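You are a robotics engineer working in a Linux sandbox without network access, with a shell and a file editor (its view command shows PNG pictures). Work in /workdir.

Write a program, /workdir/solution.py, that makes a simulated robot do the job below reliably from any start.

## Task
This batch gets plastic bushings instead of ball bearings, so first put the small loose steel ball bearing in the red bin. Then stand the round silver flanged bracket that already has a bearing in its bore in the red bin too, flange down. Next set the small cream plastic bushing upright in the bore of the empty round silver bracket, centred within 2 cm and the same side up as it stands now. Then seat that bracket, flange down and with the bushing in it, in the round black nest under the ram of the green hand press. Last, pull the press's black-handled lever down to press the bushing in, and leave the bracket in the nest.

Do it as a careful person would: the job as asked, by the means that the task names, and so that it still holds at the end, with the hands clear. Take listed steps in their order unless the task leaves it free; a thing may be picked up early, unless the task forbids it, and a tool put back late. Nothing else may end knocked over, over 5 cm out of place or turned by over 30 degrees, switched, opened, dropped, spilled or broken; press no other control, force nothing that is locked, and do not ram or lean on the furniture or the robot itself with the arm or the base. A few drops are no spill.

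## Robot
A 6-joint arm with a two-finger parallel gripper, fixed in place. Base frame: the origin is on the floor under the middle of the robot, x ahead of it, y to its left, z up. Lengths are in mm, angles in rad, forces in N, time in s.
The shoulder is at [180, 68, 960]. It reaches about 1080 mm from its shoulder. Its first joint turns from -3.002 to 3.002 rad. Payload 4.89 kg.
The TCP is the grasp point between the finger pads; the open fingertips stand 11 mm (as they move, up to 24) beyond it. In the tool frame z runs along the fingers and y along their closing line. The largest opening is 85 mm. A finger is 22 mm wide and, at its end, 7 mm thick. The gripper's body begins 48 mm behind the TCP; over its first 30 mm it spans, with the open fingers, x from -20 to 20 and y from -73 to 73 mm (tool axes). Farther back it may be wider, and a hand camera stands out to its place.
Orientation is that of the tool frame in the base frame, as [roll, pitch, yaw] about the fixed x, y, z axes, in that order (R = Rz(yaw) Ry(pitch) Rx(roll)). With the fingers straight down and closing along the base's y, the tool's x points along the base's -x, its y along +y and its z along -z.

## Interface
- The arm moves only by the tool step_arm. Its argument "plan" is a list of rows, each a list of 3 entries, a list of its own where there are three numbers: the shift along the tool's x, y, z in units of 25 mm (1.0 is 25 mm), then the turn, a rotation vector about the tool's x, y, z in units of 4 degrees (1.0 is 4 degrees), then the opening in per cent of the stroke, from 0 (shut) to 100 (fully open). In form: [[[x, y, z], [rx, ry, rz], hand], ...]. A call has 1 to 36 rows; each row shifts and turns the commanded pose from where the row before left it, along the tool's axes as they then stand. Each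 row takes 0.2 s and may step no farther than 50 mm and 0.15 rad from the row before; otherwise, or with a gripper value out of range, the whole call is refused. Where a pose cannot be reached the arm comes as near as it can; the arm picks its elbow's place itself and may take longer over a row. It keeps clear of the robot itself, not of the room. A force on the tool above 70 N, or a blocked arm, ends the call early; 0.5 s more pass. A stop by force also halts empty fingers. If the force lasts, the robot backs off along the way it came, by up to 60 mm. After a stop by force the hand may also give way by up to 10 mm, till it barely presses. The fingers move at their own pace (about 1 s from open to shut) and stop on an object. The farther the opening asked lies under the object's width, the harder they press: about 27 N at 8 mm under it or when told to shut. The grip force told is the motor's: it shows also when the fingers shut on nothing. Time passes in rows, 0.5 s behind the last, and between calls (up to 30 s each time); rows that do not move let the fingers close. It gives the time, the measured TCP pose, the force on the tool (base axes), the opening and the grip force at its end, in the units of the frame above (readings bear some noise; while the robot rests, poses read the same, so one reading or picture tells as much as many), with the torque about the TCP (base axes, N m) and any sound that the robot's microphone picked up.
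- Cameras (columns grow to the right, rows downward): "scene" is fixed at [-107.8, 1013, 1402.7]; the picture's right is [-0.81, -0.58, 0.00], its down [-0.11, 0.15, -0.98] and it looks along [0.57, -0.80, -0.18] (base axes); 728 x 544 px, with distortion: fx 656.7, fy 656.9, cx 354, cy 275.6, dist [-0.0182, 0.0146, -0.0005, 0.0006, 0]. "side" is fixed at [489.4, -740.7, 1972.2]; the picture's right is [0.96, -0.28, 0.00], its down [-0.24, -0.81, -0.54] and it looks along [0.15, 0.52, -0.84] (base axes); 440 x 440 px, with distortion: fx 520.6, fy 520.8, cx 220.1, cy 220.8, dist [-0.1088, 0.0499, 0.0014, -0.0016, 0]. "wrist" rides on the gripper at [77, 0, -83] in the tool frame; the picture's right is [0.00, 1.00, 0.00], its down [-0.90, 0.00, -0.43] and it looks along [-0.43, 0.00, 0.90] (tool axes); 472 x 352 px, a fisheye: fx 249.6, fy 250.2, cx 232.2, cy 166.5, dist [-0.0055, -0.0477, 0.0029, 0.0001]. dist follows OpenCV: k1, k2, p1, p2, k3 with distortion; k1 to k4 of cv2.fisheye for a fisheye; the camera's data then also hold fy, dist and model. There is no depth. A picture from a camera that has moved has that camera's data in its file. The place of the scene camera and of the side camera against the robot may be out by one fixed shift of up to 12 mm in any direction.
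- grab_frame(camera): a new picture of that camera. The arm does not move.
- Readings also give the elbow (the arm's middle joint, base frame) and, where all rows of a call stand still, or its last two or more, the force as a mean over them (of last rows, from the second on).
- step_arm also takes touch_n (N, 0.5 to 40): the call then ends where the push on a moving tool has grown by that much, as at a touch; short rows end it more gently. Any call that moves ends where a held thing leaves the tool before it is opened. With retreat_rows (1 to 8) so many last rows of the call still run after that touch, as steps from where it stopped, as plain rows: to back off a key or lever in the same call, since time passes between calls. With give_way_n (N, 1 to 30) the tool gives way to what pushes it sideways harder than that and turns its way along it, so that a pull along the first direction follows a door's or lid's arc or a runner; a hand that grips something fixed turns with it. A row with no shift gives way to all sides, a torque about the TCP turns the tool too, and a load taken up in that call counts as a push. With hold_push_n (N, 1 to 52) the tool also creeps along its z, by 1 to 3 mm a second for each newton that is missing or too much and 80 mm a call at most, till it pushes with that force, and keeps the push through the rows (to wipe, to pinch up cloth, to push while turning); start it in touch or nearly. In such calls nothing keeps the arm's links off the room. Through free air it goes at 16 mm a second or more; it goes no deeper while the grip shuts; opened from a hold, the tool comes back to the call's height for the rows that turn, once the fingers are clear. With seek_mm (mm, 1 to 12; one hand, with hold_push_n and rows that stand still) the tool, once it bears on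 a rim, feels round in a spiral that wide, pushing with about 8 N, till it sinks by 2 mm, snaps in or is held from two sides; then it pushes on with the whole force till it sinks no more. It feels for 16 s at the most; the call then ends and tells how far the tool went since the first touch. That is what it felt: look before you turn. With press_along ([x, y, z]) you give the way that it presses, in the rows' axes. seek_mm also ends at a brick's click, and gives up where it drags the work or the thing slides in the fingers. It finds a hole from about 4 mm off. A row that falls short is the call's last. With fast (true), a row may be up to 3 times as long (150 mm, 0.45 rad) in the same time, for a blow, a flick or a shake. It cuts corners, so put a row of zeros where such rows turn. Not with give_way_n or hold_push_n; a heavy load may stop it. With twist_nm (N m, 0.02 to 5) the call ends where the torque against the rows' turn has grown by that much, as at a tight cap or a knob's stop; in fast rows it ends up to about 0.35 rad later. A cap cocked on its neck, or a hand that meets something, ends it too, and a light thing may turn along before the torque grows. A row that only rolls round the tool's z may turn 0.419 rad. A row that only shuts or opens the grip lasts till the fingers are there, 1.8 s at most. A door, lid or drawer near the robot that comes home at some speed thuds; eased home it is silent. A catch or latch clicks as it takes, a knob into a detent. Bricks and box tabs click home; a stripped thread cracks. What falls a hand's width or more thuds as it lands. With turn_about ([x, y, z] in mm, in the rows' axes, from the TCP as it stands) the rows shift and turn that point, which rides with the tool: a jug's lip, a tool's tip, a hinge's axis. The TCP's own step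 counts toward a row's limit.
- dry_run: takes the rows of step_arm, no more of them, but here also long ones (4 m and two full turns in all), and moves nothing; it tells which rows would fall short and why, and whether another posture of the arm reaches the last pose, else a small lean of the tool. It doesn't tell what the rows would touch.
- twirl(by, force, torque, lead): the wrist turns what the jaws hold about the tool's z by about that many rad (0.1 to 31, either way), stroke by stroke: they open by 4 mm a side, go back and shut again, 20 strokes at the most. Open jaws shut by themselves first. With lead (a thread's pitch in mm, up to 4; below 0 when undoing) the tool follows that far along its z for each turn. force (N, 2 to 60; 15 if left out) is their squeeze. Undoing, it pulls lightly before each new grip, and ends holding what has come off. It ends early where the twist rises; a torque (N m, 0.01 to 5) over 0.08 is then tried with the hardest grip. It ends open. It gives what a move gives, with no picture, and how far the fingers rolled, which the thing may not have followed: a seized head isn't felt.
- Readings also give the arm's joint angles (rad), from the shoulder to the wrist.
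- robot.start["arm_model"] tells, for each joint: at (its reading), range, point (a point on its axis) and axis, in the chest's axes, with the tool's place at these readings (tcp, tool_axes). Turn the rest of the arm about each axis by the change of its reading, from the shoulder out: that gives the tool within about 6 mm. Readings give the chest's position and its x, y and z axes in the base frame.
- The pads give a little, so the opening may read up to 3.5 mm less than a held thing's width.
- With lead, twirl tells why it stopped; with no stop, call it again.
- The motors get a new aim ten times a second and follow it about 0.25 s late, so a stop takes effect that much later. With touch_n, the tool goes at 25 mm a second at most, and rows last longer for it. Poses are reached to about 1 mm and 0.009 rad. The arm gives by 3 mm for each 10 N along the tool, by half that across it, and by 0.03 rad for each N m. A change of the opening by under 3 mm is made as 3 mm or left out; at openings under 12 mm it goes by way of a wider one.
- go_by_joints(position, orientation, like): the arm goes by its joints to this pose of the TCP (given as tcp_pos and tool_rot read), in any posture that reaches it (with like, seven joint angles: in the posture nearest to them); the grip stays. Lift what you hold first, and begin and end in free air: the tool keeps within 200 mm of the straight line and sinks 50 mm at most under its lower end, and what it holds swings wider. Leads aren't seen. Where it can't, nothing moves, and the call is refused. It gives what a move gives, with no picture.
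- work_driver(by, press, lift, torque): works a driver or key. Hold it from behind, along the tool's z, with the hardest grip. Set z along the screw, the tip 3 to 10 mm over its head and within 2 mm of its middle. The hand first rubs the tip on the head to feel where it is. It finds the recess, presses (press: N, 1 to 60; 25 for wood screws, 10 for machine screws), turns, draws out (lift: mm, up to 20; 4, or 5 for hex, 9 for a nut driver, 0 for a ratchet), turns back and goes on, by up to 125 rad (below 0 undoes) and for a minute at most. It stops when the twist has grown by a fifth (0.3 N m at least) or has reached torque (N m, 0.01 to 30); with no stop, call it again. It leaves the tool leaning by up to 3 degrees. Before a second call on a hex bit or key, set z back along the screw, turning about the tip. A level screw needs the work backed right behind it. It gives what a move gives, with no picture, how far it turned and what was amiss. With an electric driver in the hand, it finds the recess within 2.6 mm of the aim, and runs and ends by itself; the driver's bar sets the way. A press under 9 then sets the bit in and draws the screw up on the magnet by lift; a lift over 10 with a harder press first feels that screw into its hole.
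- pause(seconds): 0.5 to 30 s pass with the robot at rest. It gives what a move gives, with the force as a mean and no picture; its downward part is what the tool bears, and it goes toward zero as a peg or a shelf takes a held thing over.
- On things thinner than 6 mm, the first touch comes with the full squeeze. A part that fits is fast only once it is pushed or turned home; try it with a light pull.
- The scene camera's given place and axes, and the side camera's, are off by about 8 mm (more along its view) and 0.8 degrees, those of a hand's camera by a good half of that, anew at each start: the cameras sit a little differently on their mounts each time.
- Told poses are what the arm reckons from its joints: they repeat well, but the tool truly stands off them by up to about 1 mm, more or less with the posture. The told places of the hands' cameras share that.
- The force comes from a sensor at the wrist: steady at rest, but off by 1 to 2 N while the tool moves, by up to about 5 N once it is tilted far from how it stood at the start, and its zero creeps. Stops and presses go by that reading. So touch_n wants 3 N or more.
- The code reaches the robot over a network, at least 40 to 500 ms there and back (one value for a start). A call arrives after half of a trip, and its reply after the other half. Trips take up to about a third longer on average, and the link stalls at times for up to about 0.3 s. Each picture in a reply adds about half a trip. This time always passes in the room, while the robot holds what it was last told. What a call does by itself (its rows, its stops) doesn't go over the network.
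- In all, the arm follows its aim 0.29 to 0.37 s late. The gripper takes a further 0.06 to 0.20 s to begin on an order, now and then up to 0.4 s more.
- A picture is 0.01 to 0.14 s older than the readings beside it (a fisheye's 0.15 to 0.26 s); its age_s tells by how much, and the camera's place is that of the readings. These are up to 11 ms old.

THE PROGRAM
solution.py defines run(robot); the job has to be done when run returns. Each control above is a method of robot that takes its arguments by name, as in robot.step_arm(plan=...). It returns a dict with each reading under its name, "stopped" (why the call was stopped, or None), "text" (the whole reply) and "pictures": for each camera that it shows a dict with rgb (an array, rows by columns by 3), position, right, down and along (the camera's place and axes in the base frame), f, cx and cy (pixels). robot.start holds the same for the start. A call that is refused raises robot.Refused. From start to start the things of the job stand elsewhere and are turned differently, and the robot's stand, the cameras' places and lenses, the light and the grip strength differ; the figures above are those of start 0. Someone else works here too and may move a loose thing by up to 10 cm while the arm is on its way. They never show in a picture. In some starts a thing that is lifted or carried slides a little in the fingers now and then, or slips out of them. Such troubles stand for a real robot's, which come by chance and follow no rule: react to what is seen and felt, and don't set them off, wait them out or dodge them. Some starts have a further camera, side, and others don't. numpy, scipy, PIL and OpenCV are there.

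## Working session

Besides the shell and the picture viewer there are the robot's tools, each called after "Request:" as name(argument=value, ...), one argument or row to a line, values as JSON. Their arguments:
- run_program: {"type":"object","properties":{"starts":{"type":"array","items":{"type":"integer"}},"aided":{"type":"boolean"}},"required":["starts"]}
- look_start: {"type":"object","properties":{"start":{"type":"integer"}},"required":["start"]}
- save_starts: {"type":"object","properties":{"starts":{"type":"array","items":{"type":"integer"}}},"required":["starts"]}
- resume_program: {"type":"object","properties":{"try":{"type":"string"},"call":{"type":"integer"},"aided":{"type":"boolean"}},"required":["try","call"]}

Start 0 reads:
t: 0.0
tcp_pos: [329.6, -204.7, 1480.3]
tool_rot: [3.142, 0.002, 3.14]
ft_force: [0.0, 0.0, 0.0]
ft_torque: [0.0, 0.0, 0.0]
gripper_width: 85.3
grasp_force: 0.0
joint angles: [-1.058, 0.026, 0.0, 0.508, 0.534, 1.569, -1.056]
elbow: [72.0, -6.0, 1385.2]
chest position: [0.0, -0.1, 960.1]
chest axes: [[1.0, -0.0004, 0.0], [0.0004, 1.0, 0.0], [0.0, 0.0, 1.0]]
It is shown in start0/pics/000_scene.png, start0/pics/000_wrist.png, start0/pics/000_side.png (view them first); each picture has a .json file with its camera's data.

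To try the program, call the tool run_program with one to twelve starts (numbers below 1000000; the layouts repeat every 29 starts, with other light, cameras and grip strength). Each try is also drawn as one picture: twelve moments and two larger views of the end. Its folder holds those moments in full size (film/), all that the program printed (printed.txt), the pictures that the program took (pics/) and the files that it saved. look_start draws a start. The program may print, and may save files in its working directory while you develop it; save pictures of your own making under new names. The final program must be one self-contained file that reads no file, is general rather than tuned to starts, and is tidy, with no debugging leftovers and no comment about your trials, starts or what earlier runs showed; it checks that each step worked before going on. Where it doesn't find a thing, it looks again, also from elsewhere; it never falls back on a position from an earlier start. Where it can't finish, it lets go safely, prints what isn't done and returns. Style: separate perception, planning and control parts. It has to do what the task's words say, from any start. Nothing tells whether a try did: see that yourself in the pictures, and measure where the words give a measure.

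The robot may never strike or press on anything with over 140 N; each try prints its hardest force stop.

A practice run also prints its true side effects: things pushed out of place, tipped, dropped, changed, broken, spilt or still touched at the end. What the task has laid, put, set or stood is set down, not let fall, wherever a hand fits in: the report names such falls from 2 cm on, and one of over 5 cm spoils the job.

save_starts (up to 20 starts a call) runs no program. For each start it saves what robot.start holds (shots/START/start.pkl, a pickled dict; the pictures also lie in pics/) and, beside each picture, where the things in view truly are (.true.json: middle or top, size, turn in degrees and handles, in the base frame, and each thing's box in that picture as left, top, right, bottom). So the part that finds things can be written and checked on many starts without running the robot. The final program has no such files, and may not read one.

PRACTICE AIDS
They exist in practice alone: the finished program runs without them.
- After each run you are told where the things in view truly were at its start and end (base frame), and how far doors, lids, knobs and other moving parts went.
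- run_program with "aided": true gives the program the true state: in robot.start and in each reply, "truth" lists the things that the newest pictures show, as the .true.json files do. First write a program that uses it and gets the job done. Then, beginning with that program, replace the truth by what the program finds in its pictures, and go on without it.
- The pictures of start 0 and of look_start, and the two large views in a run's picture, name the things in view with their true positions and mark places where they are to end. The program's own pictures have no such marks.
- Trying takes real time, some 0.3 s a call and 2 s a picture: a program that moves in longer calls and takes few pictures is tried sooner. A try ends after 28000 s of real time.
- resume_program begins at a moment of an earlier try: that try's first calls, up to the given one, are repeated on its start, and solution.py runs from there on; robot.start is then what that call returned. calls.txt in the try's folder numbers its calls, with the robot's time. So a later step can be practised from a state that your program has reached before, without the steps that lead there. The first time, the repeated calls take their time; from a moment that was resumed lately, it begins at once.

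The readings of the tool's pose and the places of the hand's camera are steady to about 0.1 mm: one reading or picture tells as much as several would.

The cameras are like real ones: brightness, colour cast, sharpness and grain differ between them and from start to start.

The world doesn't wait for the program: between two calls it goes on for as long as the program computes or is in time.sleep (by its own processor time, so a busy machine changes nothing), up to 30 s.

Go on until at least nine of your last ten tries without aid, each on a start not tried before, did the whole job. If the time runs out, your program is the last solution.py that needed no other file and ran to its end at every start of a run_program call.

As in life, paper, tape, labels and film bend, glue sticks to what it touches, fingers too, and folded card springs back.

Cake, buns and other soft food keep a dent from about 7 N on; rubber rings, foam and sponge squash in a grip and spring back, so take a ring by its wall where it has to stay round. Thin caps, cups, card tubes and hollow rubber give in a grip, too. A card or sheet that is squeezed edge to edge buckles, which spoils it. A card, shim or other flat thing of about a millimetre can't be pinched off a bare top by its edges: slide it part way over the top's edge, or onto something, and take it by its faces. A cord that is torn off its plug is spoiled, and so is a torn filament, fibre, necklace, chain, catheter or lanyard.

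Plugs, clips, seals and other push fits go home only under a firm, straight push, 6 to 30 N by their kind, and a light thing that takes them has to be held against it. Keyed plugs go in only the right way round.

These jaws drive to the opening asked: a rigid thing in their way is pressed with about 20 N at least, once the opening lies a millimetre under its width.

```bash
cd /workdir; ls -laR . | head -50; cat start0/pics/*.json; nproc; free -g; python3 -c "import cv2, scipy, numpy; print(cv2.__version__, scipy.__version__, numpy.__version__)"; pip list 2>/dev/null
```

```text
.:
total 16
drwxr-xr-x  4 agent agent 4096 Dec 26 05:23 .
drwxr-xr-x 22 root  root  4096 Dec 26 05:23 ..
drwxr-xr-x  2 agent agent 4096 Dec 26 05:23 pics
drwxr-xr-x  3 agent agent 4096 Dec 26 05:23 start0

./pics:
total 8
drwxr-xr-x 2 agent agent 4096 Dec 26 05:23 .
drwxr-xr-x 4 agent agent 4096 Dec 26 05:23 ..

./start0:
total 12
drwxr-xr-x 3 agent agent 4096 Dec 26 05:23 .
drwxr-xr-x 4 agent agent 4096 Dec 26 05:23 ..
drwxr-xr-x 2 agent agent 4096 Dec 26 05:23 pics

./start0/pics:
total 1136
drwxr-xr-x 2 agent agent   4096 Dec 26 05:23 .
drwxr-xr-x 3 agent agent   4096 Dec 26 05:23 ..
-rw-r--r-- 1 agent agent    277 Jan  1  1970 000_scene.json
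-rw-r--r-- 1 agent agent 655134 Jan  1  1970 000_scene.png
-rw-r--r-- 1 agent agent    276 Jan  1  1970 000_side.json
-rw-r--r-- 1 agent agent 256785 Jan  1  1970 000_side.png
-rw-r--r-- 1 agent agent    270 Jan  1  1970 000_wrist.json
-rw-r--r-- 1 agent agent 227137 Jan  1  1970 000_wrist.png
{"position": [-107.8, 1013.0, 1402.7], "right": [-0.8134, -0.5817, 0.0], "down": [-0.1065, 0.1489, -0.9831], "along": [0.5719, -0.7996, -0.183], "f": 656.7, "cx": 354.0, "cy": 275.6, "fy": 656.9, "dist": [-0.0182, 0.0146, -0.0005, 0.0006, 0], "model": "radial", "age_s": 0.026}{"position": [489.4, -740.7, 1972.2], "right": [0.9591, -0.2831, 0.0], "down": [-0.2385, -0.8081, -0.5385], "along": [0.1525, 0.5165, -0.8426], "f": 520.6, "cx": 220.1, "cy": 220.8, "fy": 520.8, "dist": [-0.1088, 0.0499, 0.0014, -0.0016, 0], "model": "radial", "age_s": 0.025}{"position": [252.9, -205.1, 1563.1], "right": [0.002, 1.0, -0.0009], "down": [0.902, -0.0015, 0.4319], "along": [0.4319, -0.0017, -0.902], "f": 249.6, "cx": 232.2, "cy": 166.5, "fy": 250.2, "dist": [-0.0055, -0.0477, 0.0029, 0.0001], "model": "fisheye", "age_s": 0.209}2
               total        used        free      shared  buff/cache   available
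Mem:               3           0           3           0           0           3
Swap:              0           0           0
4.12.0 1.16.1 2.3.5
```

View /workdir/start0/pics/000_scene.png

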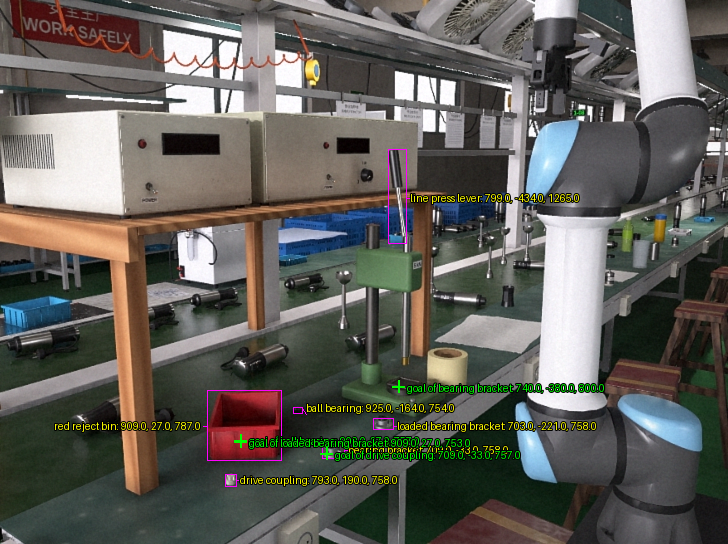

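View /workdir/start0/pics/000_wrist.png

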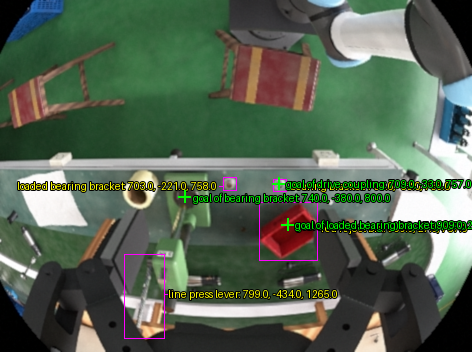

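View /workdir/start0/pics/000_side.png

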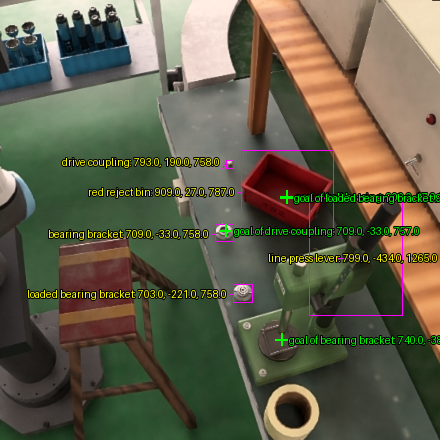

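Request:
save_starts(
  starts=[0,1,2,3,4,5,6,7,8,9,10,11,12,13,14,15,16,17,18,19],
)

```text
shots/0: start.pkl, pics/000_scene.true.json, pics/000_wrist.true.json, pics/000_side.true.json
shots/1: start.pkl, pics/000_scene.true.json, pics/000_wrist.true.json, pics/000_side.true.json
shots/2: start.pkl, pics/000_scene.true.json, pics/000_wrist.true.json, pics/000_side.true.json
shots/3: start.pkl, pics/000_scene.true.json, pics/000_wrist.true.json, pics/000_side.true.json
shots/4: start.pkl, pics/000_scene.true.json, pics/000_wrist.true.json, pics/000_side.true.json
shots/5: start.pkl, pics/000_scene.true.json, pics/000_wrist.true.json, pics/000_side.true.json
shots/6: start.pkl, pics/000_scene.true.json, pics/000_wrist.true.json, pics/000_side.true.json
shots/7: start.pkl, pics/000_scene.true.json, pics/000_wrist.true.json, pics/000_side.true.json
shots/8: start.pkl, pics/000_scene.true.json, pics/000_wrist.true.json, pics/000_side.true.json
shots/9: start.pkl, pics/000_scene.true.json, pics/000_wrist.true.json, pics/000_side.true.json
shots/10: start.pkl, pics/000_scene.true.json, pics/000_wrist.true.json, pics/000_side.true.json
shots/11: start.pkl, pics/000_scene.true.json, pics/000_wrist.true.json, pics/000_side.true.json
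shots/12: start.pkl, pics/000_scene.true.json, pics/000_wrist.true.json, pics/000_side.true.json
shots/13: start.pkl, pics/000_scene.true.json, pics/000_wrist.true.json, pics/000_side.true.json
shots/14: start.pkl, pics/000_scene.true.json, pics/000_wrist.true.json, pics/000_side.true.json
shots/15: start.pkl, pics/000_scene.true.json, pics/000_wrist.true.json, pics/000_side.true.json
shots/16: start.pkl, pics/000_scene.true.json, pics/000_wrist.true.json, pics/000_side.true.json
shots/17: start.pkl, pics/000_scene.true.json, pics/000_wrist.true.json, pics/000_side.true.json
shots/18: start.pkl, pics/000_scene.true.json, pics/000_wrist.true.json, pics/000_side.true.json
shots/19: start.pkl, pics/000_scene.true.json, pics/000_wrist.true.json, pics/000_side.true.json
```

```bash
cd /workdir; ls shots/0 shots/0/pics; cat shots/0/pics/000_scene.true.json; echo; python3 -c "
import pickle, numpy as np
s=pickle.load(open('shots/0/start.pkl','rb'))
for k,v in s.items():
    if k=='pictures':
        for c,p in v.items(): print(c,{a:(b.shape if a=='rgb' else b) for a,b in p.items()})
    else: print(k,':',v)
"
```

```text
shots/0:
pics
start.pkl

shots/0/pics:
000_scene.json
000_scene.png
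000_scene.true.json
000_side.json
000_side.png
000_side.true.json
000_wrist.json
000_wrist.png
000_wrist.true.json
{"time_s": 0.0, "things": [{"name": "ball bearing", "centre": [925.0, -164.0, 754.0], "size": [22.0, 21.0, 8.0], "yaw": 40.0, "tilt": 0, "foot_top_z": [750.0, 758.0], "box": [293, 407, 302, 413]}, {"name": "red reject bin", "centre": [909.0, 27.0, 787.0], "size": [200.0, 140.0, 75.0], "yaw": -49.0, "tilt": 0, "foot_top_z": [750.0, 825.0], "box": [207, 390, 281, 460]}, {"name": "loaded bearing bracket", "centre": [703.0, -221.0, 758.0], "size": [48.0, 46.0, 16.0], "yaw": 66.0, "tilt": 0, "foot_top_z": [750.0, 766.0], "box": [373, 418, 393, 429]}, {"name": "red reject bin", "top": [909.0, 27.0, 753.0], "size": [190.0, 130.0], "yaw": -49.0}, {"name": "drive coupling", "centre": [793.0, 190.0, 758.0], "size": [20.0, 20.0, 16.0], "yaw": 129.0, "tilt": 0, "foot_top_z": [750.0, 766.0], "box": [225, 474, 236, 486]}, {"name": "bearing bracket", "centre": [709.0, -33.0, 758.0], "size": [48.0, 46.0, 16.0], "yaw": 88.0, "tilt": 0, "foot_top_z": [750.0, 766.0], "box": [322, 443, 344, 458]}, {"name": "line press nest", "top": [740.0, -380.0, 800.0], "size": [54.0, 54.0], "yaw": -90.0}, {"name": "line press lever", "centre": [799.0, -434.0, 1265.0], "handles": [[814.0, -435.0, 1350.0]], "moves": "turns", "axis": [0.0, -1.0, 0.0], "pivot": [770.0, -380.0, 1100.0], "now": -0.0, "shut_open": [0.0, 100.0], "box": [388, 149, 406, 243]}]}
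stopped : None
text : t: 0.0
tcp_pos: [329.6, -204.7, 1480.3]
tool_rot: [3.142, 0.002, 3.14]
ft_force: [0.0, 0.0, 0.0]
ft_torque: [0.0, 0.0, 0.0]
gripper_width: 85.3
grasp_force: 0.0
joint angles: [-1.058, 0.026, 0.0, 0.508, 0.534, 1.569, -1.056]
elbow: [72.0, -6.0, 1385.2]
chest position: [0.0, -0.1, 960.1]
chest axes: [[1.0, -0.0004, 0.0], [0.0004, 1.0, 0.0], [0.0, 0.0, 1.0]]
t : 0.0
tcp_pos : [329.6, -204.7, 1480.3]
tool_rot : [3.142, 0.002, 3.14]
ft_force : [0.0, 0.0, 0.0]
ft_torque : [0.0, 0.0, 0.0]
gripper_width : 85.3
grasp_force : 0.0
joint angles : [-1.058, 0.026, 0.0, 0.508, 0.534, 1.569, -1.056]
elbow : [72.0, -6.0, 1385.2]
chest position : [0.0, -0.1, 960.1]
chest axes : [[1.0, -0.0004, 0.0], [0.0004, 1.0, 0.0], [0.0, 0.0, 1.0]]
scene {'position': array([-107.8, 1013. , 1402.7]), 'right': array([-0.8134, -0.5817,  0.    ]), 'down': array([-0.1065,  0.1489, -0.9831]), 'along': array([ 0.5719, -0.7996, -0.183 ]), 'f': 656.7, 'cx': 354.0, 'cy': 275.6, 'fy': 656.9, 'dist': array([-0.0182,  0.0146, -0.0005,  0.0006,  0.    ]), 'model': 'radial', 'age_s': 0.026, 'rgb': (544, 728, 3)}
wrist {'position': array([ 252.9, -205.1, 1563.1]), 'right': array([ 2.e-03,  1.e+00, -9.e-04]), 'down': array([ 0.902 , -0.0015,  0.4319]), 'along': array([ 0.4319, -0.0017, -0.902 ]), 'f': 249.6, 'cx': 232.2, 'cy': 166.5, 'fy': 250.2, 'dist': array([-0.0055, -0.0477,  0.0029,  0.0001]), 'model': 'fisheye', 'age_s': 0.209, 'rgb': (352, 472, 3)}
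side {'position': array([ 489.4, -740.7, 1972.2]), 'right': array([ 0.9591, -0.2831,  0.    ]), 'down': array([-0.2385, -0.8081, -0.5385]), 'along': array([ 0.1525,  0.5165, -0.8426]), 'f': 520.6, 'cx': 220.1, 'cy': 220.8, 'fy': 520.8, 'dist': array([-0.1088,  0.0499,  0.0014, -0.0016,  0.    ]), 'model': 'radial', 'age_s': 0.025, 'rgb': (440, 440, 3)}
arm_model : {'at': [-1.05732, 0.0267, 0.0, 0.50719, 0.53425, 1.56905, -1.05592], 'range': [[-2.96706, 2.96706], [-1.65806, 1.95477], [0.0, 0.0], [0.03491, 2.86234], [-1.15192, 4.76475], [-2.96706, 2.96706], [-3.05433, 3.05433]], 'point': [[60.0, 0.0, 0.0], [180.2, 67.8, 0.0], [180.2, 67.8, 0.0], [71.7, -6.4, 424.8], [169.7, -180.2, 762.3], [280.3, -117.8, 762.3], [329.6, -204.9, 662.3]], 'axis': [[0.0, 0.0, 1.0], [0.871, 0.4912, 0.0], [0.0, 0.0, 0.0], [0.871, 0.4912, 0.0], [-0.871, -0.4912, 0.0], [-0.4912, 0.871, -0.0004], [0.0016, 0.0005, -1.0]], 'slides': [False, False, False, False, False, False, False], 'tcp': [329.8, -204.8, 520.3], 'tool_axes': [[-1.0, 0.0014, -0.0016], [0.0014, 1.0, 0.0005], [0.0016, 0.0005, -1.0]]}
```

Request:
save_starts(
  starts=[20,21,22,23,24,25,26,27,28,29,30,31,32,33,34,35,36,37,38,39],
)

```text
shots/20: start.pkl, pics/000_scene.true.json, pics/000_wrist.true.json, pics/000_side.true.json
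shots/21: start.pkl, pics/000_scene.true.json, pics/000_wrist.true.json, pics/000_side.true.json
shots/22: start.pkl, pics/000_scene.true.json, pics/000_wrist.true.json, pics/000_side.true.json
shots/23: start.pkl, pics/000_scene.true.json, pics/000_wrist.true.json, pics/000_side.true.json
shots/24: start.pkl, pics/000_scene.true.json, pics/000_wrist.true.json, pics/000_side.true.json
shots/25: start.pkl, pics/000_scene.true.json, pics/000_wrist.true.json, pics/000_side.true.json
shots/26: start.pkl, pics/000_scene.true.json, pics/000_wrist.true.json, pics/000_side.true.json
shots/27: start.pkl, pics/000_scene.true.json, pics/000_wrist.true.json, pics/000_side.true.json
shots/28: start.pkl, pics/000_scene.true.json, pics/000_wrist.true.json, pics/000_side.true.json
shots/29: start.pkl, pics/000_scene.true.json, pics/000_wrist.true.json, pics/000_side.true.json
shots/30: start.pkl, pics/000_scene.true.json, pics/000_wrist.true.json, pics/000_side.true.json
shots/31: start.pkl, pics/000_scene.true.json, pics/000_wrist.true.json, pics/000_side.true.json
shots/32: start.pkl, pics/000_scene.true.json, pics/000_wrist.true.json, pics/000_side.true.json
shots/33: start.pkl, pics/000_scene.true.json, pics/000_wrist.true.json, pics/000_side.true.json
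shots/34: start.pkl, pics/000_scene.true.json, pics/000_wrist.true.json, pics/000_side.true.json
shots/35: start.pkl, pics/000_scene.true.json, pics/000_wrist.true.json, pics/000_side.true.json
shots/36: start.pkl, pics/000_scene.true.json, pics/000_wrist.true.json, pics/000_side.true.json
shots/37: start.pkl, pics/000_scene.true.json, pics/000_wrist.true.json, pics/000_side.true.json
shots/38: start.pkl, pics/000_scene.true.json, pics/000_wrist.true.json, pics/000_side.true.json
shots/39: start.pkl, pics/000_scene.true.json, pics/000_wrist.true.json, pics/000_side.true.json
```

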